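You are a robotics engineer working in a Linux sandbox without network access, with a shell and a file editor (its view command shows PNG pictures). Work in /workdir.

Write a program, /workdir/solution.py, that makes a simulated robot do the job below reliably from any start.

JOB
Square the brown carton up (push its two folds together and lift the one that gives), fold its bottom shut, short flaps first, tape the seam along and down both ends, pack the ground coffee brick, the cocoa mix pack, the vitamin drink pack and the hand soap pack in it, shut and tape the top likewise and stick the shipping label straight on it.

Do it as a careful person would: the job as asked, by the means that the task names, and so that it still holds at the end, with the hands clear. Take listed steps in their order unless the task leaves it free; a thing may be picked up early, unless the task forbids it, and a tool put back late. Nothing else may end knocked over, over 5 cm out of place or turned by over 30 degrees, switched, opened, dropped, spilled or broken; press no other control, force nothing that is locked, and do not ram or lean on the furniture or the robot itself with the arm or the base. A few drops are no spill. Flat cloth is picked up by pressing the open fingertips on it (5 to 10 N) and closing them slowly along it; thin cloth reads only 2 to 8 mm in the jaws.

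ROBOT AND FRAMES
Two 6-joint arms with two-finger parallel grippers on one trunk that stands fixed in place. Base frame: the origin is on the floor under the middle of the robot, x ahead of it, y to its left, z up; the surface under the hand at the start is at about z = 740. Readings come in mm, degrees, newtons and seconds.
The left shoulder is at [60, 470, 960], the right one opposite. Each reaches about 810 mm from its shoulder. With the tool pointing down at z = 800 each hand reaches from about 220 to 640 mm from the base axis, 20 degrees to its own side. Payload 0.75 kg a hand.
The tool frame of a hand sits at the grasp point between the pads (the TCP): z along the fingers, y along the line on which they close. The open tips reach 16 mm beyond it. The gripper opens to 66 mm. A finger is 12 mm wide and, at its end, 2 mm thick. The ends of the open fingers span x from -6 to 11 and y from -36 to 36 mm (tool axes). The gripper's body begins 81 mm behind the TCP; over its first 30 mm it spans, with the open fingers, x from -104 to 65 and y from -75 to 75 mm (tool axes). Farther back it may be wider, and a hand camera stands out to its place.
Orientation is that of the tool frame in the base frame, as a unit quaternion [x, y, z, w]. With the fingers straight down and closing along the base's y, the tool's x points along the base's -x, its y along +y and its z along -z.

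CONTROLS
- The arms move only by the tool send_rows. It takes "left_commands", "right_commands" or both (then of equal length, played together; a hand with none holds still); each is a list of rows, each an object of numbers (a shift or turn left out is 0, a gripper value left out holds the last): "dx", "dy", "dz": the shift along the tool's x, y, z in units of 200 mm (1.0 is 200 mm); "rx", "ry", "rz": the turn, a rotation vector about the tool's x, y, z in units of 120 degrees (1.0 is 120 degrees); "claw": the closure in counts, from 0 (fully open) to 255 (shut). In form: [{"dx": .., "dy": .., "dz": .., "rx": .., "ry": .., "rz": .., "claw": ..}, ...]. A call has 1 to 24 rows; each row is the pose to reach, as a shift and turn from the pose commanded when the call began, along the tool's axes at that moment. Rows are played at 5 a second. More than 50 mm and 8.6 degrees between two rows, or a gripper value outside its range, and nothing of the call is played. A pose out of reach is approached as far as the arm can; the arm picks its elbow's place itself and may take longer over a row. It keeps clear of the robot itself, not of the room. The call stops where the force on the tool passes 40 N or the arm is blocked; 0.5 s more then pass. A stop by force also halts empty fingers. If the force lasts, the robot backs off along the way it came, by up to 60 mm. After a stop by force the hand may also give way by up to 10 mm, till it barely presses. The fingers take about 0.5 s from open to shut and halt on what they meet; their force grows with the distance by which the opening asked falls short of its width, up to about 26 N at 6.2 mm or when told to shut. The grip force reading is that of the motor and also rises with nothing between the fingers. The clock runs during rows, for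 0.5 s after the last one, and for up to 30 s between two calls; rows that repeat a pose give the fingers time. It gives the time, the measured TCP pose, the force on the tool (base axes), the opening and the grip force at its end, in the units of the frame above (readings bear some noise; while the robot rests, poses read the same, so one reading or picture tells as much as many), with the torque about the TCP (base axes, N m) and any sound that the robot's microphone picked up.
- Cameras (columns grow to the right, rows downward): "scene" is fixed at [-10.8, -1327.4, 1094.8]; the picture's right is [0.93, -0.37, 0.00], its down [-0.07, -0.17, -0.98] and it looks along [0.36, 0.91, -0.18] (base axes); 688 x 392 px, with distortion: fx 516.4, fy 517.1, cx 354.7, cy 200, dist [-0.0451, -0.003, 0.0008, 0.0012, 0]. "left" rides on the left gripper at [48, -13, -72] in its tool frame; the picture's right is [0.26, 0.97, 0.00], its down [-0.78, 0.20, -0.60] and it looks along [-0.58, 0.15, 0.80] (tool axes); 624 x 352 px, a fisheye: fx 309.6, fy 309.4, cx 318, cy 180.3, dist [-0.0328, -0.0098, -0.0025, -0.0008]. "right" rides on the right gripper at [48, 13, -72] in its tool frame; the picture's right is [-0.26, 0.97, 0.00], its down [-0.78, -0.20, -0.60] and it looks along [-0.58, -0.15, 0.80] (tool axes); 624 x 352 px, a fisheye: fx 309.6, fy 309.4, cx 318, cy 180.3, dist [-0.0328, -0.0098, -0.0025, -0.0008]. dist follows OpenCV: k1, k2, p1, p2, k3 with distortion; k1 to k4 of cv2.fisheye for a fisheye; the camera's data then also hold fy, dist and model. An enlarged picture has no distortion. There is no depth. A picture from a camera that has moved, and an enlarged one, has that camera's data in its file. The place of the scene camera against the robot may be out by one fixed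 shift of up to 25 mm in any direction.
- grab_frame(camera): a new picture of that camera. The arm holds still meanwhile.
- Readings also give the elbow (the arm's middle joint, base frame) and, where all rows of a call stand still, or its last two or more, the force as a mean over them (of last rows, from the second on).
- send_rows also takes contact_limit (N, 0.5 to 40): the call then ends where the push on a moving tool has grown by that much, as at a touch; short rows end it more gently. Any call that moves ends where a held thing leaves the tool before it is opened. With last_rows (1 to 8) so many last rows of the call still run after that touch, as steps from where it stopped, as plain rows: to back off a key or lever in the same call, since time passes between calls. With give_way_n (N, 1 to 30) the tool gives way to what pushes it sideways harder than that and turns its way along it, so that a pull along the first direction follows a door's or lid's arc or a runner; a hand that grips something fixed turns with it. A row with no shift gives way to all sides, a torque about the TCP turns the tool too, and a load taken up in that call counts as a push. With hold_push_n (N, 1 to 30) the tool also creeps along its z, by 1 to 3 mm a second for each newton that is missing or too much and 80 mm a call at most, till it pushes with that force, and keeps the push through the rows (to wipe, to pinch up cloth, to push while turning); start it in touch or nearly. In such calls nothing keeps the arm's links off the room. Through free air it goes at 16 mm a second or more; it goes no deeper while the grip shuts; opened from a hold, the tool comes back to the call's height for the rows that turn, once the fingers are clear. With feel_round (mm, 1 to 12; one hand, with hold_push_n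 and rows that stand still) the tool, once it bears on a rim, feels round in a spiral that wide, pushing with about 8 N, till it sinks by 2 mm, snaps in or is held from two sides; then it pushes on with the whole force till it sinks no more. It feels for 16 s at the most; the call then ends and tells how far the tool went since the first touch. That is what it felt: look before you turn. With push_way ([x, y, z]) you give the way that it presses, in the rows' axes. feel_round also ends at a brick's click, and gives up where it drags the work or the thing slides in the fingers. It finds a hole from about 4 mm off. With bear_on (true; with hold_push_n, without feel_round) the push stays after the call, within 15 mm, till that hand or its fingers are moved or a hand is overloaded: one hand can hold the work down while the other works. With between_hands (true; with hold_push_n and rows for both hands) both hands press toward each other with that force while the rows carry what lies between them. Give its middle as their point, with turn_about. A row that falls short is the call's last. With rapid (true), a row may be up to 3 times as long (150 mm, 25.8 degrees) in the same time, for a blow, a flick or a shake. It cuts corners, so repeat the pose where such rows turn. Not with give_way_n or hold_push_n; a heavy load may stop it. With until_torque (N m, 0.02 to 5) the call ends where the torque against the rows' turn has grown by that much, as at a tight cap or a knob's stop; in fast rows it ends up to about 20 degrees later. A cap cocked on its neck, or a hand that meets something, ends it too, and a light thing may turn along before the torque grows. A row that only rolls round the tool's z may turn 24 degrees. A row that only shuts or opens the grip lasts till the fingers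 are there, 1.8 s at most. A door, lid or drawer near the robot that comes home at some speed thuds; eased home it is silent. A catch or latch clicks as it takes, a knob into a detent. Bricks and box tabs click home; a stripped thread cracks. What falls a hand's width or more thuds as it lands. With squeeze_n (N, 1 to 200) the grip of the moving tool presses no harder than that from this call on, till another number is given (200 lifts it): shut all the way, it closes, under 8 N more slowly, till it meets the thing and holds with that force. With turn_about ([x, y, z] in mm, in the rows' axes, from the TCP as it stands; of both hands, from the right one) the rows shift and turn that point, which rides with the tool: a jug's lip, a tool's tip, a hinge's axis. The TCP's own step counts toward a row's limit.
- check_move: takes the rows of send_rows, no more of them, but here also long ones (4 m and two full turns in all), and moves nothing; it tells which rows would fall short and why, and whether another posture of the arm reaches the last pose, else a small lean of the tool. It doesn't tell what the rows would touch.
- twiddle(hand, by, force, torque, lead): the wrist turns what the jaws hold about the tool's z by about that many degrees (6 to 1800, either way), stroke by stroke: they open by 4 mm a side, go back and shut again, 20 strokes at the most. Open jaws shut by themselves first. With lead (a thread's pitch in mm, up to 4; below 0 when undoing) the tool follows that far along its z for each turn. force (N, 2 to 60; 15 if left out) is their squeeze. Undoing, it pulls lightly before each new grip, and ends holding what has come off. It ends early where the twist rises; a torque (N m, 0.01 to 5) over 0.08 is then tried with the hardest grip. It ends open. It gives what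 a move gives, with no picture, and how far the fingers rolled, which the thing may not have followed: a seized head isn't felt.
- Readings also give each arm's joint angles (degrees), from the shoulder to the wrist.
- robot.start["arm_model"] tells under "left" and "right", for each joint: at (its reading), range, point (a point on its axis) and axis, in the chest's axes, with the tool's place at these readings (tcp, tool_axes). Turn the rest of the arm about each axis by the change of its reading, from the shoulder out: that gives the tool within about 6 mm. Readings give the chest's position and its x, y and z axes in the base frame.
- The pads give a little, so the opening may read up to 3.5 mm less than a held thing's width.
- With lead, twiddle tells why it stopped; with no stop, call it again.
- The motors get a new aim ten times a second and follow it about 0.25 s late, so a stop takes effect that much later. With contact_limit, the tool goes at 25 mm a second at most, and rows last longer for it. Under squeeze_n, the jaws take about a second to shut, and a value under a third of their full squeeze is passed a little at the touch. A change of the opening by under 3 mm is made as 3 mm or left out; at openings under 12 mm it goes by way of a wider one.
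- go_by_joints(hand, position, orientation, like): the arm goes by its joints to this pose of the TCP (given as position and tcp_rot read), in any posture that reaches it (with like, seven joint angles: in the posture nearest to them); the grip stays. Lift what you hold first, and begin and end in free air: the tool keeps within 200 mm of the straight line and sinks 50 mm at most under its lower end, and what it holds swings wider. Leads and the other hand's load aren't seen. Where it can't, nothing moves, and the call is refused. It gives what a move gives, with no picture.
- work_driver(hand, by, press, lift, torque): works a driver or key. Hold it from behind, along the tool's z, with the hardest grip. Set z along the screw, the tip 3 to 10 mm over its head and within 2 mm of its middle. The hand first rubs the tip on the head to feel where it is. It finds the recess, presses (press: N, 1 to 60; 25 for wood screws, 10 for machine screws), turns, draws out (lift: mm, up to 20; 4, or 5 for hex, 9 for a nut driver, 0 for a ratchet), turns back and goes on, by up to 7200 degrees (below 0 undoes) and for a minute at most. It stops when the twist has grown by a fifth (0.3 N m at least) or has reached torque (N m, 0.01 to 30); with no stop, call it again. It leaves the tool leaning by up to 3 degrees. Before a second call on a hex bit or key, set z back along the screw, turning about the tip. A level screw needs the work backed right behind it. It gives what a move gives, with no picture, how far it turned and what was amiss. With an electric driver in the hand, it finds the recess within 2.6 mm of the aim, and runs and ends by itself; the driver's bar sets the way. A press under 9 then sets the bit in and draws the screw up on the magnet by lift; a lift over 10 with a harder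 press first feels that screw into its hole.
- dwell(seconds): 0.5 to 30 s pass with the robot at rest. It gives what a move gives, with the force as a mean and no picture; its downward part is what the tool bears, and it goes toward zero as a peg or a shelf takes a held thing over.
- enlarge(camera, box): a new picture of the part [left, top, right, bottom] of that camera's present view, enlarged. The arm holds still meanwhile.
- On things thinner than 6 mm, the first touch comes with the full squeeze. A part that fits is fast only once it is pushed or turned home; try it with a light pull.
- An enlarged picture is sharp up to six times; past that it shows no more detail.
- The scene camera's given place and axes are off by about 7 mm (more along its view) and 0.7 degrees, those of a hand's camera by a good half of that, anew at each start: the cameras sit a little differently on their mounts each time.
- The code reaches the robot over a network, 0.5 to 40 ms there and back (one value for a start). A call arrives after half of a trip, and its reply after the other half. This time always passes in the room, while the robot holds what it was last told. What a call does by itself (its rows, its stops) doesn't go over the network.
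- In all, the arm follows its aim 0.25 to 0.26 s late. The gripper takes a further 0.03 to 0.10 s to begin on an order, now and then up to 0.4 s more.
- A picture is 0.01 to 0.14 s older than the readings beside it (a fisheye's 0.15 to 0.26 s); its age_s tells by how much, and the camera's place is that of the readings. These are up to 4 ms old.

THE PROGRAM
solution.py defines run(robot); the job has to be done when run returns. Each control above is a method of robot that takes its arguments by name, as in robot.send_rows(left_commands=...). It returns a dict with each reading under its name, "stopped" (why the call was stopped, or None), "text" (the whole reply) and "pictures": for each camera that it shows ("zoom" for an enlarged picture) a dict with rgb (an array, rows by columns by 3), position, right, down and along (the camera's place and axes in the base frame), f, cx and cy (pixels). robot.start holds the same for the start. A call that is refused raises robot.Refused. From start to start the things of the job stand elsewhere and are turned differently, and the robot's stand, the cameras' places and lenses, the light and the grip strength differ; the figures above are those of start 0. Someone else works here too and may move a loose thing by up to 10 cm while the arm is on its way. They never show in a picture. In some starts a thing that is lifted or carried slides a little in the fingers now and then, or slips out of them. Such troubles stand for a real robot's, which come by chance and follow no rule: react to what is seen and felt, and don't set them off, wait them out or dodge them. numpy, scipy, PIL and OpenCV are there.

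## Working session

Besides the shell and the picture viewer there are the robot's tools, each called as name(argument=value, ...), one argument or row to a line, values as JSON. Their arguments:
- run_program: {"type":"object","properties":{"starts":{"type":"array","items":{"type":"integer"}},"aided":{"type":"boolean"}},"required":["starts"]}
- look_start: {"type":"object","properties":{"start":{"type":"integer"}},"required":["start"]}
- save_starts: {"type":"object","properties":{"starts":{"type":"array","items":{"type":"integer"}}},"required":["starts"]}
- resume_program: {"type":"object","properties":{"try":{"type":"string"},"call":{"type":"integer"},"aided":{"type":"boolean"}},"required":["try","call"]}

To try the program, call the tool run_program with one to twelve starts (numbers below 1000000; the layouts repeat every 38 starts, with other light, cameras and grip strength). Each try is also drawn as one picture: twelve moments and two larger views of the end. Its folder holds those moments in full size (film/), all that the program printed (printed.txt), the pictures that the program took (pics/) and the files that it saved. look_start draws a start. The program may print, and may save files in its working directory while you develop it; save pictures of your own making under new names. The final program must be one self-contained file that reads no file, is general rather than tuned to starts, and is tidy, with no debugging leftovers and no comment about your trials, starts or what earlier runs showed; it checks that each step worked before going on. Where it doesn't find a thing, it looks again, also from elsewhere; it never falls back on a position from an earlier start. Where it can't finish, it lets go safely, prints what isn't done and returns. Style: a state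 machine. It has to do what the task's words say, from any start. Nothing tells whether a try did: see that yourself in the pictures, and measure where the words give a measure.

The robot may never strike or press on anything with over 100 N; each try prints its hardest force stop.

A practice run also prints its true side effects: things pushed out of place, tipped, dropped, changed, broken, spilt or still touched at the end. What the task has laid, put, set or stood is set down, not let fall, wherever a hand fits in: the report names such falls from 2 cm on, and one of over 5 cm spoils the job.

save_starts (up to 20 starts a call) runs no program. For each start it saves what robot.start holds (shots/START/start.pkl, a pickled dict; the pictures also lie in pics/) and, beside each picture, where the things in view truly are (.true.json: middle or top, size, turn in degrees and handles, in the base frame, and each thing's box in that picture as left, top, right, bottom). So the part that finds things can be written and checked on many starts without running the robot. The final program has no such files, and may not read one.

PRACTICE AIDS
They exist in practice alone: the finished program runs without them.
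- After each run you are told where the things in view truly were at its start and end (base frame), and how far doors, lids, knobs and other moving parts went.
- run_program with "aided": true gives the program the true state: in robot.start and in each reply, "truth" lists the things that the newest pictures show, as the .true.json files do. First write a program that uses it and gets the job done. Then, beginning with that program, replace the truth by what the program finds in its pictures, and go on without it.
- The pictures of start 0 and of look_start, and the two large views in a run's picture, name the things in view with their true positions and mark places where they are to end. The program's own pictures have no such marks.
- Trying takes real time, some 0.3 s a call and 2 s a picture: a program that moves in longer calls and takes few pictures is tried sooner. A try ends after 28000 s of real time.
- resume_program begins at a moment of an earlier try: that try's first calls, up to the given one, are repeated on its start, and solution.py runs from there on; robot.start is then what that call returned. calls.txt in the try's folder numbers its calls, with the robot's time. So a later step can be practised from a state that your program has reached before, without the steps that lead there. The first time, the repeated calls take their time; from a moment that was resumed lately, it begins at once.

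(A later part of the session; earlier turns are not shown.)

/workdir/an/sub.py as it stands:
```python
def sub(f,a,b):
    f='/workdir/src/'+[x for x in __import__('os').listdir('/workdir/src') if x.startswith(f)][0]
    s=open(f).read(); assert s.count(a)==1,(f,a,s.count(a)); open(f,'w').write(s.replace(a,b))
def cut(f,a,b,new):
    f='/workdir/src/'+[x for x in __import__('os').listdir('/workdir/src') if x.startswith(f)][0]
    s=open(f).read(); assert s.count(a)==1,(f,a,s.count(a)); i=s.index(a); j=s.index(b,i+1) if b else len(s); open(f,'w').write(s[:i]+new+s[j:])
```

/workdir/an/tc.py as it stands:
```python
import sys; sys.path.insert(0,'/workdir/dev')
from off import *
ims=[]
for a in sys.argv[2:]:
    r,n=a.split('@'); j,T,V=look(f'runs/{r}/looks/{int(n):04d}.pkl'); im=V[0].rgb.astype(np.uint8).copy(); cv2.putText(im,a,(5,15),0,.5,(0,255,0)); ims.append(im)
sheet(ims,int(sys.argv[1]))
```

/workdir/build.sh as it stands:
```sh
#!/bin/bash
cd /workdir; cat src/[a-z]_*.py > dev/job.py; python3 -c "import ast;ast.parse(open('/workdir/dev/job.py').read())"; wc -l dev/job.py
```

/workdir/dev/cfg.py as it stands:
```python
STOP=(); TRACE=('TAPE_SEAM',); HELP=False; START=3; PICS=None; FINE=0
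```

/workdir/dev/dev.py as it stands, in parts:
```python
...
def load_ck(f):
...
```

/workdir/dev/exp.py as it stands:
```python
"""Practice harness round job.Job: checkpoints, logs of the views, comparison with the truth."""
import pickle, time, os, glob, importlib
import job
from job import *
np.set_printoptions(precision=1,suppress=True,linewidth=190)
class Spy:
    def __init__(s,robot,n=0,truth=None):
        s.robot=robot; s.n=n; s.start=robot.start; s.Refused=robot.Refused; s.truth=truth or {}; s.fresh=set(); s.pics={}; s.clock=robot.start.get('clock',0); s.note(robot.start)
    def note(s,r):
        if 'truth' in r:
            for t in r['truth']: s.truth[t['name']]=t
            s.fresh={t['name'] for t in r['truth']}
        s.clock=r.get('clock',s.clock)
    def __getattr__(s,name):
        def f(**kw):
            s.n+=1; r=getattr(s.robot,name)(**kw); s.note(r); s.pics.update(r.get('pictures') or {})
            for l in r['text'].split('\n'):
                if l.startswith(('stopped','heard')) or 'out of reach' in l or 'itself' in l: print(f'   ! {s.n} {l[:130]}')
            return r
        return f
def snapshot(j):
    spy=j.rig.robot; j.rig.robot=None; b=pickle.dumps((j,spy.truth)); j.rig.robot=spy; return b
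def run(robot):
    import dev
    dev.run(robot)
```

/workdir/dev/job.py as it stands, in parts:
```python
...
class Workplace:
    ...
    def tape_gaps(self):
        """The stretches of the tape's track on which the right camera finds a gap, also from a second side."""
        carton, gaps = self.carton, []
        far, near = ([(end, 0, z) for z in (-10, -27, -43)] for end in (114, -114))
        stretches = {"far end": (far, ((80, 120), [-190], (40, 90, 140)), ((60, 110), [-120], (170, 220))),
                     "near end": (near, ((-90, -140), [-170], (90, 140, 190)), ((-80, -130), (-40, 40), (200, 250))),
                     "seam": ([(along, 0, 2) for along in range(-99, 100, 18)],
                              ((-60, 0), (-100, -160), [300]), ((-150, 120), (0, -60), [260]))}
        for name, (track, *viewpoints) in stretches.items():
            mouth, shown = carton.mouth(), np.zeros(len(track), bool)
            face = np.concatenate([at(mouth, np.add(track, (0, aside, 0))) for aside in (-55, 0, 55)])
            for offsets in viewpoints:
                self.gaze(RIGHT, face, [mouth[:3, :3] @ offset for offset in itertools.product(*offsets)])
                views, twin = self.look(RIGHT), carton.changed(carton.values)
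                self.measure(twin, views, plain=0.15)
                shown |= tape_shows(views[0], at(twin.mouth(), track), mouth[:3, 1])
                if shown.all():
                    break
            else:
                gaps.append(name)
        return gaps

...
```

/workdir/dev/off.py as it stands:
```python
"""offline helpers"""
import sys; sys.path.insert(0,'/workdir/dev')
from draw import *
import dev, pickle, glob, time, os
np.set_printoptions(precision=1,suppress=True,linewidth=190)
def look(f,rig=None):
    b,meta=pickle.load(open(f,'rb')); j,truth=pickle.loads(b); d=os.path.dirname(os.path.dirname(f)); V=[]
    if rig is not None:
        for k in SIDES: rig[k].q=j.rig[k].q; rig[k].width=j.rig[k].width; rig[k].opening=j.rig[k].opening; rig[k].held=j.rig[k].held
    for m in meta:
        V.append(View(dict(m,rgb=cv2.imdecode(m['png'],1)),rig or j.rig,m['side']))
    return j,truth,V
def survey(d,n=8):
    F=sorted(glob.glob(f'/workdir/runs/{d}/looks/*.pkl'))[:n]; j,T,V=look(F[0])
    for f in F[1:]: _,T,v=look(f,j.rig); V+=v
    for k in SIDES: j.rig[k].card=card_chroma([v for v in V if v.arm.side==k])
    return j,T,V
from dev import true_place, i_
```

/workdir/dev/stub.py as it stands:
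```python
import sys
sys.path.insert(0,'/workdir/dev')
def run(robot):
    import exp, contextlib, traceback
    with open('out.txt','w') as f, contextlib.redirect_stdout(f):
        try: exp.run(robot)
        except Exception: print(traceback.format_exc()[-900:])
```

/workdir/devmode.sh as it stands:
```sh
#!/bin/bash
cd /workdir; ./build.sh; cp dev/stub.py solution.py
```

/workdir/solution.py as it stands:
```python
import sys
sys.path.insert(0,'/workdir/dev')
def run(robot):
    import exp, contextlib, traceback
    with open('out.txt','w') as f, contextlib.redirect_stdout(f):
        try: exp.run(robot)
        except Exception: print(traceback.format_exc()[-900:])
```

```bash
cd /workdir; python3 - <<'E'
import sys; sys.path.insert(0,'an')
from sub import *
sub('f','''                     "seam": ([(along, 0, 2) for along in range(-99, 100, 18)],
                              ((-60, 0), (-100, -160), [300]), ((-150, 120), (0, -60), [260]))}''','''                     "seam": ([(along, 0, 2) for along in range(-99, 100, 18)], ((-60, 0), (-100, -160), [300]),
                              ((-30, 20, 70), [-220], (140, 180)), ((-150, 120), (0, -60), [260]))}''')
sub('f','finds a gap, also from a second side."""','finds a gap, also from other sides."""')
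E
echo "STOP=('TURN_OVER','FETCH_GUN'); TRACE=(); HELP=False; START=3; PICS=None; FINE=0" > dev/cfg.py; ./devmode.sh
```

```text
2885 dev/job.py
```

resume_program(
  try="132_start115",
  call=331,
  aided=true,
)

```text
start 115: the program ran to its end; ended at 616 s after 18 calls; force stops 0; side effects: none; picture: runs/133_start115/film.png
truly, at the start (base frame, mm): ground coffee brick middle [384.0, 50.0, 760.0], turned -168.0 degrees; brown carton inside top [331.0, -153.0, 818.0], turned -96.0 degrees; cocoa mix pack middle [295.0, 154.0, 758.0], turned 106.0 degrees; vitamin drink pack middle [415.0, 155.0, 755.0], turned 139.0 degrees; hand soap pack middle [520.0, 242.0, 755.0], turned 55.0 degrees; shipping label middle [534.0, 83.0, 815.0], turned -103.0 degrees; brown carton left bottom flap middle [295.0, -114.0, 748.0], turned to 0.0 degrees (shut 90.0, open 0.0); brown carton left wall middle [379.0, -123.0, 748.0], turned to 2.0 degrees (shut 90.0, open 0.0); brown carton front bottom flap middle [287.0, -148.0, 742.0], turned to 0.0 degrees (shut 90.0, open 0.0); brown carton left top flap middle [464.0, -132.0, 748.0], turned to 0.0 degrees (shut 90.0, open 0.0); brown carton front top flap middle [464.0, -167.0, 742.0], turned to 0.0 degrees (shut 90.0, open 0.0); brown carton back bottom flap middle [272.0, -298.0, 751.0], turned to 0.0 degrees (shut 90.0, open 0.0); brown carton back wall middle [360.0, -307.0, 751.0], turned to 178.0 degrees (shut 90.0, open 0.0); brown carton back top flap middle [448.0, -316.0, 751.0], turned to 0.0 degrees (shut 90.0, open 0.0); label feeder middle [560.0, 78.0, 777.0], turned -103.0 degrees
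truly, at the end (base frame, mm): brown carton middle [367.0, 4.0, 866.0], turned 170.0 degrees; ground coffee brick middle [384.0, 373.0, 760.0], turned 180.0 degrees; brown carton inside top [353.0, -72.0, 911.0], turned 170.0 degrees; cocoa mix pack middle [412.0, 284.0, 758.0], turned -179.0 degrees; vitamin drink pack middle [505.0, 356.0, 755.0], turned -179.0 degrees; hand soap pack middle [520.0, 242.0, 755.0], turned 55.0 degrees; shipping label middle [534.0, 83.0, 815.0], turned -103.0 degrees; brown carton back bottom flap middle [340.0, -109.0, 917.0], turned to 90.1 degrees (shut 90.0, open 0.0); brown carton back wall middle [333.0, -146.0, 866.0], turned to 92.6 degrees (shut 90.0, open 0.0); brown carton right bottom flap middle [277.0, -60.0, 913.0], turned to 90.0 degrees (shut 90.0, open 0.0); brown carton left bottom flap middle [423.0, -83.0, 913.0], turned to 90.0 degrees (shut 90.0, open 0.0); brown carton front bottom flap middle [360.0, -34.0, 917.0], turned to 90.3 degrees (shut 90.0, open 0.0); brown carton left wall middle [460.0, -91.0, 866.0], turned to 87.4 degrees (shut 90.0, open 0.0); brown carton right wall middle [240.0, -52.0, 866.0], turned to 87.4 degrees (shut 90.0, open 0.0); brown carton back top flap middle [333.0, -146.0, 778.0], turned to 0.9 degrees (shut 90.0, open 0.0); brown carton left top flap middle [460.0, -91.0, 782.0], turned to 0.0 degrees (shut 90.0, open 0.0)
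truly, parts that move: brown carton left bottom flap turns from 90 (shut) to 0 (open) degrees: 0 at the start, 0 to 131.5 on the way, 90 at the end; brown carton left wall turns from 90 (shut) to 0 (open) degrees: 2 at the start, 2 to 135 on the way, 87.4 at the end; brown carton front bottom flap turns from 90 (shut) to 0 (open) degrees: 0 at the start, -67.5 to 90.3 on the way, 90.3 at the end; brown carton left top flap turns from 90 (shut) to 0 (open) degrees: 0 at the start, 0 to 0 on the way, 0 at the end; brown carton front top flap turns from 90 (shut) to 0 (open) degrees: 0 at the start, -4 to 2.7 on the way, 0 at the end; brown carton back bottom flap turns from 90 (shut) to 0 (open) degrees: 0 at the start, -67.3 to 90.8 on the way, 90.1 at the end; brown carton back wall turns from 90 (shut) to 0 (open) degrees: 178 at the start, 45 to 178 on the way, 92.6 at the end; brown carton back top flap turns from 90 (shut) to 0 (open) degrees: 0 at the start, -0.3 to 4.9 on the way, 0.9 at the end
```

```bash
cd /workdir; cat runs/133_start115/out.txt; ls runs/133_start115/looks; python3 an/tc.py 2 133_start115@346 133_start115@349
```

```text
0.6 from /workdir/runs/132_start115/ck/0331_CHECK_TAPE_t588.pkl
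331 t=588 CHECK_TAPE
  337 insp 0.75 uptur [349,-70,-10,87,90,90,90,90] err [-1,1,0,0,0,0,0,0] 
   gains [18 32 49]
   gains [34 31 29]
   gains [33  9  7 15 22 25 26 28 28 28 27 27]
   gains [32 30 29 28 29 31 36 37 37 38 35 37]
349 t=616 TURN_OVER
0334.pkl
0337.pkl
0340.pkl
0343.pkl
0346.pkl
0349.pkl
```

View /workdir/pics/s.png

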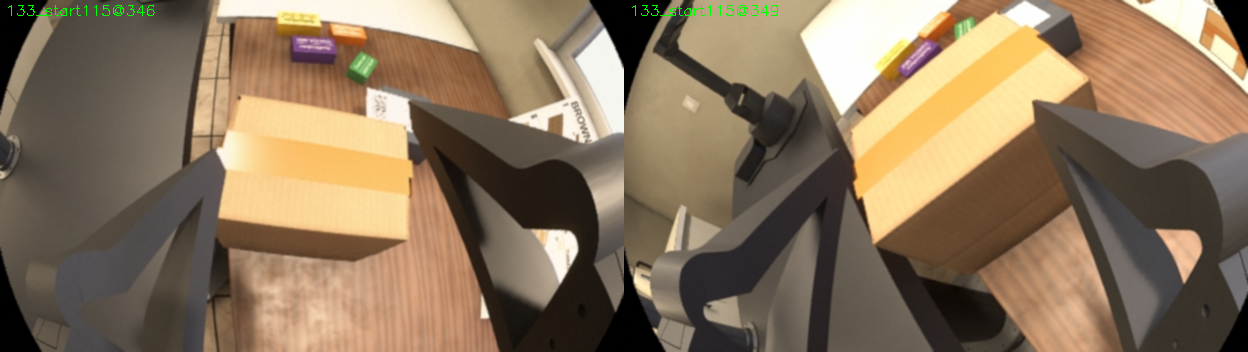

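```bash
cd /workdir; echo "STOP=(); TRACE=('TAPE_SEAM',); HELP=False; START=3; PICS=None; FINE=0" > dev/cfg.py; ./devmode.sh
```

```text
2885 dev/job.py
```

run_program(
  starts=[20,21,22,23,24,25,26,27],
  aided=true,
)

```text
start 20: the program ran to its end; ended at 1443 s after 846 calls; force stops 0; side effects: none; picture: runs/134_start20/film.png
truly, at the start (base frame, mm): brown carton middle [492.0, -124.0, 742.0], turned -113.0 degrees; ground coffee brick middle [313.0, 37.0, 760.0], turned 11.0 degrees; brown carton inside top [451.0, -107.0, 818.0], turned -113.0 degrees; cocoa mix pack middle [310.0, 165.0, 758.0], turned 158.0 degrees; vitamin drink pack middle [445.0, 70.0, 755.0], turned -90.0 degrees; hand soap pack middle [462.0, 176.0, 755.0], turned 81.0 degrees; shipping label middle [562.0, 102.0, 815.0], turned -77.0 degrees; brown carton back bottom flap middle [352.0, -228.0, 751.0], turned to 0.0 degrees (shut 90.0, open 0.0); brown carton front bottom flap middle [410.0, -89.0, 742.0], turned to 0.0 degrees (shut 90.0, open 0.0); brown carton left bottom flap middle [427.0, -59.0, 748.0], turned to 0.0 degrees (shut 90.0, open 0.0); brown carton right bottom flap middle [342.0, -262.0, 744.0], turned to -0.0 degrees (shut 90.0, open 0.0); brown carton back wall middle [434.0, -262.0, 751.0], turned to 178.0 degrees (shut 90.0, open 0.0); brown carton left wall middle [506.0, -91.0, 748.0], turned to 2.0 degrees (shut 90.0, open 0.0); brown carton back top flap middle [516.0, -296.0, 751.0], turned to 0.0 degrees (shut 90.0, open 0.0); brown carton front top flap middle [574.0, -158.0, 742.0], turned to 0.0 degrees (shut 90.0, open 0.0); brown carton left top flap middle [584.0, -124.0, 748.0], turned to 0.0 degrees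 (shut 90.0, open 0.0)
truly, at the end (base frame, mm): brown carton middle [397.0, -57.0, 792.0], turned -23.0 degrees; shipping label middle [387.0, -95.0, 845.0], turned -113.0 degrees; brown carton back top flap middle [357.0, -166.0, 843.0], turned to 89.9 degrees (shut 90.0, open 0.0); brown carton right top flap middle [436.0, -160.0, 839.0], turned to 90.0 degrees (shut 90.0, open 0.0); red tape gun middle [534.0, -507.0, 769.0], turned 34.0 degrees; brown carton back wall middle [341.0, -201.0, 792.0], turned to 92.4 degrees (shut 90.0, open 0.0); brown carton right wall middle [472.0, -174.0, 792.0], turned to 87.6 degrees (shut 90.0, open 0.0); brown carton front top flap middle [382.0, -92.0, 843.0], turned to 90.3 degrees (shut 90.0, open 0.0); brown carton left top flap middle [302.0, -98.0, 839.0], turned to 90.0 degrees (shut 90.0, open 0.0); brown carton left wall middle [267.0, -85.0, 792.0], turned to 87.6 degrees (shut 90.0, open 0.0); label feeder middle [587.0, 107.0, 777.0], turned -77.0 degrees; brown carton front bottom flap middle [382.0, -92.0, 742.0], turned to 90.0 degrees (shut 90.0, open 0.0)
truly, parts that move: brown carton back bottom flap turns from 90 (shut) to 0 (open) degrees: 0 at the start, -66.5 to 90.8 on the way, 90 at the end; brown carton front bottom flap turns from 90 (shut) to 0 (open) degrees: 0 at the start, -67.5 to 90.3 on the way, 90 at the end; brown carton left bottom flap turns from 90 (shut) to 0 (open) degrees: 0 at the start, 0 to 134.1 on the way, 89.7 at the end; brown carton right bottom flap turns from 90 (shut) to 0 (open) degrees: -0 at the start, -0 to 134.6 on the way, 89.7 at the end; brown carton back wall turns from 90 (shut) to 0 (open) degrees: 178 at the start, 45 to 178 on the way, 92.4 at the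 end; brown carton left wall turns from 90 (shut) to 0 (open) degrees: 2 at the start, 2 to 135 on the way, 87.6 at the end; brown carton back top flap turns from 90 (shut) to 0 (open) degrees: 0 at the start, -68.1 to 90.6 on the way, 89.9 at the end; brown carton front top flap turns from 90 (shut) to 0 (open) degrees: 0 at the start, -67.7 to 90.3 on the way, 90.3 at the end

start 21: the program ran to its end; ended at 1383 s after 782 calls; force stops 0; side effects: none; picture: runs/134_start21/film.png
truly, at the start (base frame, mm): brown carton middle [420.0, -178.0, 742.0], turned -55.0 degrees; ground coffee brick middle [317.0, 117.0, 760.0], turned -121.0 degrees; brown carton inside top [383.0, -203.0, 818.0], turned -55.0 degrees; cocoa mix pack middle [399.0, 275.0, 758.0], turned 168.0 degrees; vitamin drink pack middle [472.0, 69.0, 755.0], turned -112.0 degrees; hand soap pack middle [539.0, 180.0, 755.0], turned -125.0 degrees; shipping label middle [588.0, -37.0, 815.0], turned -81.0 degrees; brown carton left bottom flap middle [330.0, -197.0, 748.0], turned to 0.0 degrees (shut 90.0, open 0.0); brown carton left wall middle [400.0, -149.0, 748.0], turned to 2.0 degrees (shut 90.0, open 0.0); brown carton front bottom flap middle [347.0, -228.0, 742.0], turned to 0.0 degrees (shut 90.0, open 0.0); brown carton left top flap middle [470.0, -101.0, 748.0], turned to 0.0 degrees (shut 90.0, open 0.0); brown carton front top flap middle [493.0, -127.0, 742.0], turned to 0.0 degrees (shut 90.0, open 0.0); brown carton back bottom flap middle [432.0, -352.0, 751.0], turned to 0.0 degrees (shut 90.0, open 0.0); brown carton back wall middle [505.0, -301.0, 751.0], turned to 178.0 degrees (shut 90.0, open 0.0); brown carton right bottom flap middle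 [455.0, -378.0, 744.0], turned to -0.0 degrees (shut 90.0, open 0.0); brown carton right wall middle [525.0, -330.0, 744.0], turned to 2.0 degrees (shut 90.0, open 0.0)
truly, at the end (base frame, mm): brown carton middle [394.0, -125.0, 792.0], turned -30.0 degrees; brown carton inside top [356.0, -191.0, 748.0], turned -30.0 degrees; shipping label middle [381.0, -162.0, 845.0], turned -119.0 degrees; brown carton right top flap middle [422.0, -231.0, 839.0], turned to 90.0 degrees (shut 90.0, open 0.0); brown carton back top flap middle [342.0, -228.0, 843.0], turned to 90.0 degrees (shut 90.0, open 0.0); brown carton right wall middle [456.0, -248.0, 792.0], turned to 87.6 degrees (shut 90.0, open 0.0); brown carton back wall middle [323.0, -261.0, 792.0], turned to 92.4 degrees (shut 90.0, open 0.0); brown carton front top flap middle [375.0, -158.0, 843.0], turned to 90.3 degrees (shut 90.0, open 0.0); red tape gun middle [500.0, -534.0, 769.0], turned 6.0 degrees; brown carton left top flap middle [295.0, -155.0, 839.0], turned to 90.0 degrees (shut 90.0, open 0.0); brown carton back bottom flap middle [342.0, -228.0, 742.0], turned to 90.0 degrees (shut 90.0, open 0.0); brown carton front bottom flap middle [375.0, -158.0, 742.0], turned to 90.0 degrees (shut 90.0, open 0.0); brown carton left wall middle [261.0, -138.0, 792.0], turned to 87.6 degrees (shut 90.0, open 0.0)
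truly, parts that move: brown carton left bottom flap turns from 90 (shut) to 0 (open) degrees: 0 at the start, 0 to 133.8 on the way, 89.7 at the end; brown carton left wall turns from 90 (shut) to 0 (open) degrees: 2 at the start, 2 to 135 on the way, 87.6 at the end; brown carton front bottom flap turns from 90 (shut) to 0 (open) degrees: 0 at the start, -47.4 to 90.3 on the way, 90 at the end; brown carton left top flap turns from 90 (shut) to 0 (open) degrees: 0 at the start, 0 to 133.7 on the way, 90 at the end; brown carton front top flap turns from 90 (shut) to 0 (open) degrees: 0 at the start, -67.9 to 90.3 on the way, 90.3 at the end; brown carton back bottom flap turns from 90 (shut) to 0 (open) degrees: 0 at the start, -47.1 to 90.8 on the way, 90 at the end; brown carton back wall turns from 90 (shut) to 0 (open) degrees: 178 at the start, 45 to 178 on the way, 92.4 at the end; brown carton right bottom flap turns from 90 (shut) to 0 (open) degrees: -0 at the start, -0 to 136.8 on the way, 89.7 at the end

start 22: the program ran to its end; ended at 1534 s after 887 calls; force stops 0; side effects: none; picture: runs/134_start22/film.png
truly, at the start (base frame, mm): ground coffee brick middle [327.0, -13.0, 760.0], turned -175.0 degrees; brown carton inside top [448.0, -228.0, 818.0], turned -126.0 degrees; cocoa mix pack middle [318.0, 172.0, 758.0], turned -57.0 degrees; vitamin drink pack middle [454.0, -31.0, 755.0], turned 74.0 degrees; hand soap pack middle [434.0, 157.0, 755.0], turned 77.0 degrees; shipping label middle [551.0, 14.0, 815.0], turned -83.0 degrees; brown carton back bottom flap middle [325.0, -324.0, 751.0], turned to 0.0 degrees (shut 90.0, open 0.0); brown carton front bottom flap middle [413.0, -202.0, 742.0], turned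 to 0.0 degrees (shut 90.0, open 0.0); brown carton left bottom flap middle [436.0, -176.0, 748.0], turned to 0.0 degrees (shut 90.0, open 0.0); brown carton back wall middle [397.0, -376.0, 751.0], turned to 178.0 degrees (shut 90.0, open 0.0); brown carton left wall middle [505.0, -226.0, 748.0], turned to 2.0 degrees (shut 90.0, open 0.0); brown carton right bottom flap middle [307.0, -354.0, 744.0], turned to -0.0 degrees (shut 90.0, open 0.0); label feeder middle [577.0, 17.0, 777.0], turned -83.0 degrees; brown carton back top flap middle [469.0, -428.0, 751.0], turned to 0.0 degrees (shut 90.0, open 0.0); brown carton front top flap middle [556.0, -306.0, 742.0], turned to 0.0 degrees (shut 90.0, open 0.0); brown carton left top flap middle [574.0, -276.0, 748.0], turned to 0.0 degrees (shut 90.0, open 0.0)
truly, at the end (base frame, mm): brown carton middle [393.0, -94.0, 792.0], turned -18.0 degrees; shipping label middle [388.0, -132.0, 845.0], turned -108.0 degrees; brown carton back top flap middle [363.0, -206.0, 843.0], turned to 89.9 degrees (shut 90.0, open 0.0); brown carton right top flap middle [442.0, -192.0, 839.0], turned to 90.0 degrees (shut 90.0, open 0.0); brown carton back wall middle [351.0, -242.0, 792.0], turned to 92.5 degrees (shut 90.0, open 0.0); brown carton right wall middle [479.0, -203.0, 792.0], turned to 87.5 degrees (shut 90.0, open 0.0); brown carton front top flap middle [382.0, -130.0, 843.0], turned to 90.3 degrees (shut 90.0, open 0.0); brown carton left top flap middle [303.0, -143.0, 839.0], turned to 90.0 degrees (shut 90.0, open 0.0); red tape gun middle [520.0, -610.0, 769.0], turned -4.0 degrees; brown carton left wall middle [266.0, -133.0, 792.0], turned to 87.5 degrees (shut 90.0, open 0.0); brown carton front bottom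 flap middle [382.0, -130.0, 742.0], turned to 90.0 degrees (shut 90.0, open 0.0)
truly, parts that move: brown carton back bottom flap turns from 90 (shut) to 0 (open) degrees: 0 at the start, -68 to 90.7 on the way, 90 at the end; brown carton front bottom flap turns from 90 (shut) to 0 (open) degrees: 0 at the start, -67.2 to 90.3 on the way, 90 at the end; brown carton left bottom flap turns from 90 (shut) to 0 (open) degrees: 0 at the start, 0 to 133.6 on the way, 89.7 at the end; brown carton back wall turns from 90 (shut) to 0 (open) degrees: 178 at the start, 45 to 178 on the way, 92.5 at the end; brown carton left wall turns from 90 (shut) to 0 (open) degrees: 2 at the start, 2 to 135 on the way, 87.5 at the end; brown carton right bottom flap turns from 90 (shut) to 0 (open) degrees: -0 at the start, -0 to 132.8 on the way, 89.7 at the end; brown carton back top flap turns from 90 (shut) to 0 (open) degrees: 0 at the start, -63.5 to 90.5 on the way, 89.9 at the end; brown carton front top flap turns from 90 (shut) to 0 (open) degrees: 0 at the start, -63 to 90.3 on the way, 90.3 at the end

start 23: the program ran to its end; ended at 1428 s after 824 calls; force stops 0; side effects: none; picture: runs/134_start23/film.png
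truly, at the start (base frame, mm): ground coffee brick middle [374.0, -66.0, 760.0], turned 80.0 degrees; brown carton inside top [375.0, -235.0, 818.0], turned -90.0 degrees; cocoa mix pack middle [331.0, 101.0, 758.0], turned -175.0 degrees; vitamin drink pack middle [445.0, -30.0, 755.0], turned -90.0 degrees; hand soap pack middle [453.0, 167.0, 755.0], turned 21.0 degrees; shipping label middle [545.0, 0.0, 815.0], turned -90.0 degrees; brown carton left wall middle [420.0, -200.0, 748.0], turned to 2.0 degrees (shut 90.0, open 0.0); brown carton left bottom flap middle [335.0, -200.0, 748.0], turned to 0.0 degrees (shut 90.0, open 0.0); brown carton back wall middle [420.0, -385.0, 751.0], turned to 178.0 degrees (shut 90.0, open 0.0); brown carton front bottom flap middle [331.0, -235.0, 742.0], turned to 0.0 degrees (shut 90.0, open 0.0); brown carton back bottom flap middle [331.0, -385.0, 751.0], turned to 0.0 degrees (shut 90.0, open 0.0); brown carton left top flap middle [505.0, -200.0, 748.0], turned to 0.0 degrees (shut 90.0, open 0.0); brown carton front top flap middle [509.0, -235.0, 742.0], turned to 0.0 degrees (shut 90.0, open 0.0); brown carton back top flap middle [509.0, -385.0, 751.0], turned to 0.0 degrees (shut 90.0, open 0.0); brown carton right bottom flap middle [335.0, -420.0, 744.0], turned to -0.0 degrees (shut 90.0, open 0.0); label feeder middle [571.0, 0.0, 777.0], turned -90.0 degrees
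truly, at the end (base frame, mm): brown carton middle [384.0, -81.0, 792.0], turned -19.0 degrees; shipping label middle [378.0, -118.0, 845.0], turned -109.0 degrees; brown carton back top flap middle [351.0, -192.0, 843.0], turned to 89.8 degrees (shut 90.0, open 0.0); brown carton right top flap middle [430.0, -180.0, 839.0], turned to 90.0 degrees (shut 90.0, open 0.0); brown carton back wall middle [339.0, -228.0, 792.0], turned to 92.4 degrees (shut 90.0, open 0.0); brown carton right wall middle [467.0, -192.0, 792.0], turned to 87.6 degrees (shut 90.0, open 0.0); brown carton front top flap middle [371.0, -117.0, 843.0], turned to 90.3 degrees (shut 90.0, open 0.0); brown carton left top flap middle [292.0, -129.0, 839.0], turned to 90.0 degrees (shut 90.0, open 0.0); red tape gun middle [437.0, -625.0, 769.0], turned 9.0 degrees; brown carton left wall middle [256.0, -118.0, 792.0], turned to 87.6 degrees (shut 90.0, open 0.0); brown carton front bottom flap middle [371.0, -117.0, 742.0], turned to 90.0 degrees (shut 90.0, open 0.0)
truly, parts that move: brown carton left wall turns from 90 (shut) to 0 (open) degrees: 2 at the start, 2 to 135 on the way, 87.6 at the end; brown carton left bottom flap turns from 90 (shut) to 0 (open) degrees: 0 at the start, 0 to 131.3 on the way, 89.7 at the end; brown carton back wall turns from 90 (shut) to 0 (open) degrees: 178 at the start, 45 to 178 on the way, 92.4 at the end; brown carton front bottom flap turns from 90 (shut) to 0 (open) degrees: 0 at the start, -65.6 to 90.3 on the way, 90 at the end; brown carton back bottom flap turns from 90 (shut) to 0 (open) degrees: 0 at the start, -65.8 to 90.7 on the way, 90 at the end; brown carton left top flap turns from 90 (shut) to 0 (open) degrees: 0 at the start, 0 to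 129.4 on the way, 90 at the end; brown carton front top flap turns from 90 (shut) to 0 (open) degrees: 0 at the start, -63.2 to 90.3 on the way, 90.3 at the end; brown carton back top flap turns from 90 (shut) to 0 (open) degrees: 0 at the start, -62.6 to 90.3 on the way, 89.8 at the end

start 24: the program ran to its end; ended at 1378 s after 782 calls; force stops 0; side effects: none; picture: runs/134_start24/film.png
truly, at the start (base frame, mm): brown carton middle [446.0, -175.0, 742.0], turned -108.0 degrees; ground coffee brick middle [309.0, 38.0, 760.0], turned -3.0 degrees; brown carton inside top [404.0, -161.0, 818.0], turned -108.0 degrees; cocoa mix pack middle [339.0, 135.0, 758.0], turned -82.0 degrees; vitamin drink pack middle [468.0, 78.0, 755.0], turned 89.0 degrees; hand soap pack middle [359.0, 252.0, 755.0], turned -18.0 degrees; shipping label middle [599.0, 97.0, 815.0], turned -113.0 degrees; brown carton left bottom flap middle [376.0, -115.0, 748.0], turned to 0.0 degrees (shut 90.0, open 0.0); brown carton front bottom flap middle [362.0, -147.0, 742.0], turned to 0.0 degrees (shut 90.0, open 0.0); brown carton back bottom flap middle [315.0, -290.0, 751.0], turned to 0.0 degrees (shut 90.0, open 0.0); brown carton left wall middle [457.0, -142.0, 748.0], turned to 2.0 degrees (shut 90.0, open 0.0); brown carton back wall middle [399.0, -317.0, 751.0], turned to 178.0 degrees (shut 90.0, open 0.0); brown carton right bottom flap middle [308.0, -324.0, 744.0], turned to -0.0 degrees (shut 90.0, open 0.0); brown carton right wall middle [388.0, -351.0, 744.0], turned to 2.0 degrees (shut 90.0, open 0.0); brown carton left top flap middle [538.0, -168.0, 748.0], turned to 0.0 degrees (shut 90.0, open 0.0); label feeder middle [623.0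, 87.0, 777.0], turned -113.0 degrees
truly, at the end (base frame, mm): brown carton middle [402.0, 5.0, 792.0], turned -19.0 degrees; brown carton inside top [377.0, -68.0, 748.0], turned -19.0 degrees; shipping label middle [398.0, -33.0, 845.0], turned -109.0 degrees; red tape gun middle [442.0, -572.0, 769.0], turned 6.0 degrees; brown carton back top flap middle [371.0, -106.0, 843.0], turned to 89.8 degrees (shut 90.0, open 0.0); brown carton right top flap middle [449.0, -94.0, 839.0], turned to 90.0 degrees (shut 90.0, open 0.0); brown carton back wall middle [358.0, -143.0, 792.0], turned to 92.4 degrees (shut 90.0, open 0.0); brown carton right wall middle [486.0, -105.0, 792.0], turned to 87.6 degrees (shut 90.0, open 0.0); brown carton front top flap middle [390.0, -31.0, 843.0], turned to 90.3 degrees (shut 90.0, open 0.0); carton leaflet middle [778.0, -318.0, 873.0], turned -90.0 degrees; brown carton back bottom flap middle [371.0, -106.0, 742.0], turned to 90.0 degrees (shut 90.0, open 0.0)
truly, parts that move: brown carton left bottom flap turns from 90 (shut) to 0 (open) degrees: 0 at the start, 0 to 129.7 on the way, 89.7 at the end; brown carton front bottom flap turns from 90 (shut) to 0 (open) degrees: 0 at the start, -53.3 to 90.3 on the way, 90 at the end; brown carton back bottom flap turns from 90 (shut) to 0 (open) degrees: 0 at the start, -53.2 to 90.7 on the way, 90 at the end; brown carton left wall turns from 90 (shut) to 0 (open) degrees: 2 at the start, 2 to 135 on the way, 87.6 at the end; brown carton back wall turns from 90 (shut) to 0 (open) degrees: 178 at the start, 45 to 178 on the way, 92.4 at the end; brown carton right bottom flap turns from 90 (shut) to 0 (open) degrees: -0 at the start, -0 to 129.9 on the way, 89.7 at the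 end; brown carton right wall turns from 90 (shut) to 0 (open) degrees: 2 at the start, 2 to 135 on the way, 87.6 at the end; brown carton left top flap turns from 90 (shut) to 0 (open) degrees: 0 at the start, 0 to 130.4 on the way, 90 at the end

start 25: the program ran to its end; ended at 1380 s after 779 calls; force stops 0; side effects: none; picture: runs/134_start25/film.png
truly, at the start (base frame, mm): brown carton middle [377.0, -152.0, 742.0], turned -76.0 degrees; ground coffee brick middle [345.0, 41.0, 760.0], turned 21.0 degrees; brown carton inside top [334.0, -163.0, 818.0], turned -76.0 degrees; cocoa mix pack middle [328.0, 160.0, 758.0], turned 179.0 degrees; vitamin drink pack middle [353.0, 234.0, 755.0], turned -171.0 degrees; hand soap pack middle [531.0, 247.0, 755.0], turned 151.0 degrees; shipping label middle [566.0, 58.0, 815.0], turned -94.0 degrees; brown carton left bottom flap middle [286.0, -139.0, 748.0], turned to 0.0 degrees (shut 90.0, open 0.0); brown carton left wall middle [369.0, -118.0, 748.0], turned to 2.0 degrees (shut 90.0, open 0.0); brown carton front bottom flap middle [291.0, -174.0, 742.0], turned to 0.0 degrees (shut 90.0, open 0.0); brown carton left top flap middle [451.0, -97.0, 748.0], turned to 0.0 degrees (shut 90.0, open 0.0); brown carton front top flap middle [463.0, -131.0, 742.0], turned to 0.0 degrees (shut 90.0, open 0.0); brown carton back bottom flap middle [327.0, -319.0, 751.0], turned to 0.0 degrees (shut 90.0, open 0.0); brown carton back wall middle [413.0, -298.0, 751.0], turned to 178.0 degrees (shut 90.0, open 0.0); label feeder middle [592.0, 56.0, 777.0], turned -94.0 degrees; brown carton back top flap middle [499.0, -276.0, 751.0], turned to 0.0 degrees (shut 90.0, open 0.0)
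truly, at the end (base frame, mm): brown carton middle [391.0, -30.0, 792.0], turned -17.0 degrees; shipping label middle [389.0, -67.0, 845.0], turned -106.0 degrees; red tape gun middle [500.0, -491.0, 769.0], turned 9.0 degrees; brown carton back top flap middle [364.0, -142.0, 843.0], turned to 89.9 degrees (shut 90.0, open 0.0); brown carton right top flap middle [442.0, -127.0, 839.0], turned to 90.0 degrees (shut 90.0, open 0.0); brown carton back wall middle [353.0, -178.0, 792.0], turned to 92.3 degrees (shut 90.0, open 0.0); brown carton right wall middle [479.0, -136.0, 792.0], turned to 87.7 degrees (shut 90.0, open 0.0); brown carton front top flap middle [380.0, -66.0, 843.0], turned to 90.3 degrees (shut 90.0, open 0.0); brown carton left top flap middle [302.0, -81.0, 839.0], turned to 90.0 degrees (shut 90.0, open 0.0); brown carton back bottom flap middle [364.0, -142.0, 742.0], turned to 90.0 degrees (shut 90.0, open 0.0)
truly, parts that move: brown carton left bottom flap turns from 90 (shut) to 0 (open) degrees: 0 at the start, 0 to 130.4 on the way, 89.7 at the end; brown carton left wall turns from 90 (shut) to 0 (open) degrees: 2 at the start, 2 to 135 on the way, 87.7 at the end; brown carton front bottom flap turns from 90 (shut) to 0 (open) degrees: 0 at the start, -57.4 to 90.3 on the way, 90 at the end; brown carton left top flap turns from 90 (shut) to 0 (open) degrees: 0 at the start, 0 to 126.9 on the way, 90 at the end; brown carton front top flap turns from 90 (shut) to 0 (open) degrees: 0 at the start, -58.2 to 90.3 on the way, 90.3 at the end; brown carton back bottom flap turns from 90 (shut) to 0 (open) degrees: 0 at the start, -58.1 to 90.8 on the way, 90 at the end; brown carton back wall turns from 90 (shut) to 0 (open) degrees: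 178 at the start, 45 to 178 on the way, 92.3 at the end; brown carton back top flap turns from 90 (shut) to 0 (open) degrees: 0 at the start, -57.5 to 90.3 on the way, 89.9 at the end

start 26: the program ran to its end; ended at 1535 s after 858 calls; force stops 0; side effects: none; picture: runs/134_start26/film.png
truly, at the start (base frame, mm): brown carton middle [470.0, -35.0, 742.0], turned -90.0 degrees; ground coffee brick middle [385.0, 160.0, 760.0], turned 0.0 degrees; brown carton inside top [425.0, -35.0, 818.0], turned -90.0 degrees; cocoa mix pack middle [385.0, 255.0, 758.0], turned 0.0 degrees; vitamin drink pack middle [480.0, 268.0, 755.0], turned 82.0 degrees; hand soap pack middle [341.0, 342.0, 755.0], turned 49.0 degrees; shipping label middle [595.0, 200.0, 815.0], turned -90.0 degrees; brown carton left bottom flap middle [385.0, 0.0, 748.0], turned to 0.0 degrees (shut 90.0, open 0.0); brown carton front bottom flap middle [381.0, -35.0, 742.0], turned to 0.0 degrees (shut 90.0, open 0.0); brown carton left wall middle [470.0, 0.0, 748.0], turned to 2.0 degrees (shut 90.0, open 0.0); brown carton back bottom flap middle [381.0, -185.0, 751.0], turned to 0.0 degrees (shut 90.0, open 0.0); brown carton back wall middle [470.0, -185.0, 751.0], turned to 178.0 degrees (shut 90.0, open 0.0); brown carton left top flap middle [555.0, 0.0, 748.0], turned to 0.0 degrees (shut 90.0, open 0.0); brown carton front top flap middle [559.0, -35.0, 742.0], turned to 0.0 degrees (shut 90.0, open 0.0); brown carton back top flap middle [559.0, -185.0, 751.0], turned to 0.0 degrees (shut 90.0, open 0.0); label feeder middle [621.0, 200.0, 777.0], turned -90.0 degrees
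truly, at the end (base frame, mm): brown carton middle [405.0, -16.0, 792.0], turned -10.0 degrees; brown carton inside top [392.0, -92.0, 748.0], turned -10.0 degrees; shipping label middle [404.0, -54.0, 845.0], turned -99.0 degrees; red tape gun middle [487.0, -419.0, 769.0], turned 18.0 degrees; brown carton back top flap middle [390.0, -130.0, 843.0], turned to 89.9 degrees (shut 90.0, open 0.0); brown carton back wall middle [383.0, -168.0, 792.0], turned to 91.9 degrees (shut 90.0, open 0.0); brown carton right top flap middle [466.0, -106.0, 839.0], turned to 90.0 degrees (shut 90.0, open 0.0); brown carton right wall middle [504.0, -111.0, 792.0], turned to 88.1 degrees (shut 90.0, open 0.0); brown carton left top flap middle [322.0, -78.0, 839.0], turned to 90.0 degrees (shut 90.0, open 0.0); brown carton front top flap middle [398.0, -54.0, 843.0], turned to 90.3 degrees (shut 90.0, open 0.0); label feeder middle [621.0, 200.0, 777.0], turned -90.0 degrees; brown carton left wall middle [284.0, -73.0, 792.0], turned to 88.1 degrees (shut 90.0, open 0.0)
truly, parts that move: brown carton left bottom flap turns from 90 (shut) to 0 (open) degrees: 0 at the start, 0 to 133.1 on the way, 89.7 at the end; brown carton front bottom flap turns from 90 (shut) to 0 (open) degrees: 0 at the start, -54.6 to 90.3 on the way, 90 at the end; brown carton left wall turns from 90 (shut) to 0 (open) degrees: 2 at the start, 2 to 135 on the way, 88.1 at the end; brown carton back bottom flap turns from 90 (shut) to 0 (open) degrees: 0 at the start, -61.3 to 90.7 on the way, 90 at the end; brown carton back wall turns from 90 (shut) to 0 (open) degrees: 178 at the start, 45 to 178 on the way, 91.9 at the end; brown carton left top flap turns from 90 (shut) to 0 (open) degrees: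 0 at the start, 0 to 129.1 on the way, 90 at the end; brown carton front top flap turns from 90 (shut) to 0 (open) degrees: 0 at the start, -53.2 to 90.3 on the way, 90.3 at the end; brown carton back top flap turns from 90 (shut) to 0 (open) degrees: 0 at the start, -54.2 to 90.5 on the way, 89.9 at the end

start 27: the program ran to its end; ended at 1374 s after 790 calls; force stops 0; side effects: none; picture: runs/134_start27/film.png
truly, at the start (base frame, mm): brown carton middle [467.0, -82.0, 742.0], turned -87.0 degrees; ground coffee brick middle [292.0, 131.0, 760.0], turned -79.0 degrees; brown carton inside top [423.0, -85.0, 818.0], turned -87.0 degrees; cocoa mix pack middle [327.0, 257.0, 758.0], turned 144.0 degrees; vitamin drink pack middle [473.0, 218.0, 755.0], turned -12.0 degrees; hand soap pack middle [548.0, 344.0, 755.0], turned 105.0 degrees; shipping label middle [586.0, 190.0, 815.0], turned -95.0 degrees; brown carton left bottom flap middle [381.0, -52.0, 748.0], turned to 0.0 degrees (shut 90.0, open 0.0); brown carton front bottom flap middle [379.0, -87.0, 742.0], turned to 0.0 degrees (shut 90.0, open 0.0); brown carton left wall middle [465.0, -47.0, 748.0], turned to 2.0 degrees (shut 90.0, open 0.0); brown carton back bottom flap middle [387.0, -237.0, 751.0], turned to 0.0 degrees (shut 90.0, open 0.0); brown carton left top flap middle [550.0, -42.0, 748.0], turned to 0.0 degrees (shut 90.0, open 0.0); brown carton back wall middle [476.0, -232.0, 751.0], turned to 178.0 degrees (shut 90.0, open 0.0); brown carton front top flap middle [556.0, -77.0, 742.0], turned to 0.0 degrees (shut 90.0, open 0.0); label feeder middle [612.0, 188.0, 777.0], turned -95.0 degrees; brown carton back top flap middle [565.0, -227.0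, 751.0], turned to 0.0 degrees (shut 90.0, open 0.0)
truly, at the end (base frame, mm): brown carton middle [388.0, 7.0, 792.0], turned -17.0 degrees; shipping label middle [383.0, -30.0, 845.0], turned -106.0 degrees; red tape gun middle [468.0, -398.0, 769.0], turned 22.0 degrees; brown carton back top flap middle [360.0, -106.0, 843.0], turned to 89.9 degrees (shut 90.0, open 0.0); brown carton right top flap middle [439.0, -90.0, 839.0], turned to 89.9 degrees (shut 90.0, open 0.0); brown carton back wall middle [349.0, -142.0, 792.0], turned to 92.4 degrees (shut 90.0, open 0.0); brown carton right wall middle [475.0, -100.0, 792.0], turned to 87.6 degrees (shut 90.0, open 0.0); label feeder middle [612.0, 188.0, 777.0], turned -95.0 degrees; brown carton front top flap middle [377.0, -30.0, 843.0], turned to 90.2 degrees (shut 90.0, open 0.0); brown carton left top flap middle [298.0, -45.0, 839.0], turned to 89.9 degrees (shut 90.0, open 0.0)
truly, parts that move: brown carton left bottom flap turns from 90 (shut) to 0 (open) degrees: 0 at the start, 0 to 131.9 on the way, 89.7 at the end; brown carton front bottom flap turns from 90 (shut) to 0 (open) degrees: 0 at the start, -68.1 to 90.3 on the way, 90 at the end; brown carton left wall turns from 90 (shut) to 0 (open) degrees: 2 at the start, 2 to 135 on the way, 87.6 at the end; brown carton back bottom flap turns from 90 (shut) to 0 (open) degrees: 0 at the start, -68.2 to 90.7 on the way, 90 at the end; brown carton left top flap turns from 90 (shut) to 0 (open) degrees: 0 at the start, 0 to 132.4 on the way, 89.9 at the end; brown carton back wall turns from 90 (shut) to 0 (open) degrees: 178 at the start, 45 to 178 on the way, 92.4 at the end; brown carton front top flap turns from 90 (shut) to 0 (open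) degrees: 0 at the start, -59.3 to 90.3 on the way, 90.2 at the end; brown carton back top flap turns from 90 (shut) to 0 (open) degrees: 0 at the start, -59.6 to 90.6 on the way, 89.9 at the end
```

```bash
cd /workdir; python3 an/sum.py 134 | cut -c1-200; for s in 20 21 22 23 24 25 26 27; do python3 - <<E
import pickle,glob,sys
sys.path.insert(0,'/workdir/dev')
f=sorted(glob.glob('runs/134_start$s/ck/*'))
import dev
j,T=dev.load_ck(f[0]); j2,T2=dev.load_ck(f[1])
g=T2.get('red tape gun'); print($s, 'gun first', g and (g['centre'],g['yaw']))
E
done
```

```text
== 134_start20 calls 823 t 1408 make_room6 slide_car4 square_up1 fold_shor6 tape_seam2 turn_over1 fetch_pac5 clear_way3
  [431 t=758 FETCH_PACK]
  434 see ground BAD 0/59 by [0,0,0] err[51,72,0]
  [444 t=772 STOW_PACK]
  458 see ground BAD 20/47 by [1,0,-2,0,0,0] err[-12,6,-1]
  [823 t=1408 PRESS_LABEL]
  The job is done.
== 134_start21 calls 759 t 1350 make_room4 slide_car4 square_up1 fold_shor6 tape_seam2 turn_over1 fetch_pac4 clear_way2
  [759 t=1350 PRESS_LABEL]
  The job is done.
== 134_start22 calls 864 t 1498 make_room7 recover2 slide_car5 square_up1 fold_shor6 tape_seam2 turn_over1 fetch_pac4 clear_way2
  [105 t=189 MAKE_ROOM]
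  ! 116 stopped in row 6 (left hand): the held thing left the tool; the commanded pose is now the measured one
  MAKE_ROOM: stopped in row 6 (left hand): the held thing left the tool; the commanded pose is now the measured one
  [386 t=691 PUT_GUN_BACK]
  ! 388 heard: thud
  ! 388 stopped in row 15 (right hand): the held thing left the tool; the commanded pose is now the measured one
  PUT_GUN_BACK: stopped in row 15 (right hand): the held thing left the tool; the commanded pose is now the measured one
  [864 t=1498 PRESS_LABEL]
  The job is done.
== 134_start23 calls 801 t 1392 make_room8 recover2 slide_car2 square_up1 fold_shor6 tape_seam2 turn_over1 fetch_pac4 clear_way2
  [40 t=86 MAKE_ROOM]
  ! 47 stopped in row 6 (left hand): the held thing left the tool; the commanded pose is now the measured one
  MAKE_ROOM: stopped in row 6 (left hand): the held thing left the tool; the commanded pose is now the measured one
  [90 t=151 MAKE_ROOM]
  96 see ground BAD 0/65 by [0,0,0] err[38,-75,4]
  [343 t=596 PUT_GUN_BACK]
  ! 349 stopped in row 7 (right hand): the held thing left the tool; the commanded pose is now the measured one
  PUT_GUN_BACK: stopped in row 7 (right hand): the held thing left the tool; the commanded pose is now the measured one
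  [801 t=1392 PRESS_LABEL]
  The job is done.
== 134_start24 calls 759 t 1342 make_room4 slide_car3 square_up1 fold_shor6 tape_seam2 turn_over1 fetch_pac5 recover1 clear_way1
  [429 t=781 FETCH_PACK]
  ! 436 stopped in row 6 (left hand): the held thing left the tool; the commanded pose is now the measured one
  FETCH_PACK: stopped in row 6 (left hand): the held thing left the tool; the commanded pose is now the measured one
  [759 t=1342 PRESS_LABEL]
  The job is done.
== 134_start25 calls 756 t 1345 make_room3 slide_car4 square_up1 fold_shor6 tape_seam2 turn_over1 fetch_pac4 clear_way2
  [756 t=1345 PRESS_LABEL]
  The job is done.
== 134_start26 calls 835 t 1500 make_room3 slide_car5 square_up1 fold_shor6 tape_seam3 turn_over1 fetch_pac4 recover1 clear_way1
  [258 t=470 TAPE_SEAM]
  slide 13 9
  [308 t=562 PUT_GUN_BACK]
  slide 15 -3
  [620 t=1123 TAPE_SEAM]
  ! 660 right hand out of reach, approached as far as the arm can: row 12 (row 12: the arm can't take that pose from this posture; short b
  TAPE_SEAM: the right arm is not where it was sent
  [679 t=1232 CHECK_TAPE]
  The tape has a gap at the near end
  [777 t=1393 PUT_GUN_BACK]
  slide 15 -9
  [835 t=1500 PRESS_LABEL]
  The job is done.
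== 134_start27 calls 767 t 1340 make_room2 slide_car5 square_up1 fold_shor6 tape_seam2 turn_over1 fetch_pac5 clear_way1
  [731 t=1278 CLEAR_WAY]
  741 see label  BAD 25/60 by [-4,-1,0] err[1,2,0]
  [767 t=1340 PRESS_LABEL]
  The job is done.
20 gun first ([537.0, -508.0, 769.0], 33.0)
21 gun first ([498.0, -547.0, 769.0], -10.0)
22 gun first ([525.0, -610.0, 769.0], -4.0)
23 gun first ([439.0, -626.0, 769.0], 10.0)
24 gun first ([444.0, -573.0, 769.0], 7.0)
25 gun first ([501.0, -492.0, 769.0], 10.0)
26 gun first ([489.0, -426.0, 769.0], 10.0)
27 gun first ([479.0, -407.0, 769.0], 6.0)
```

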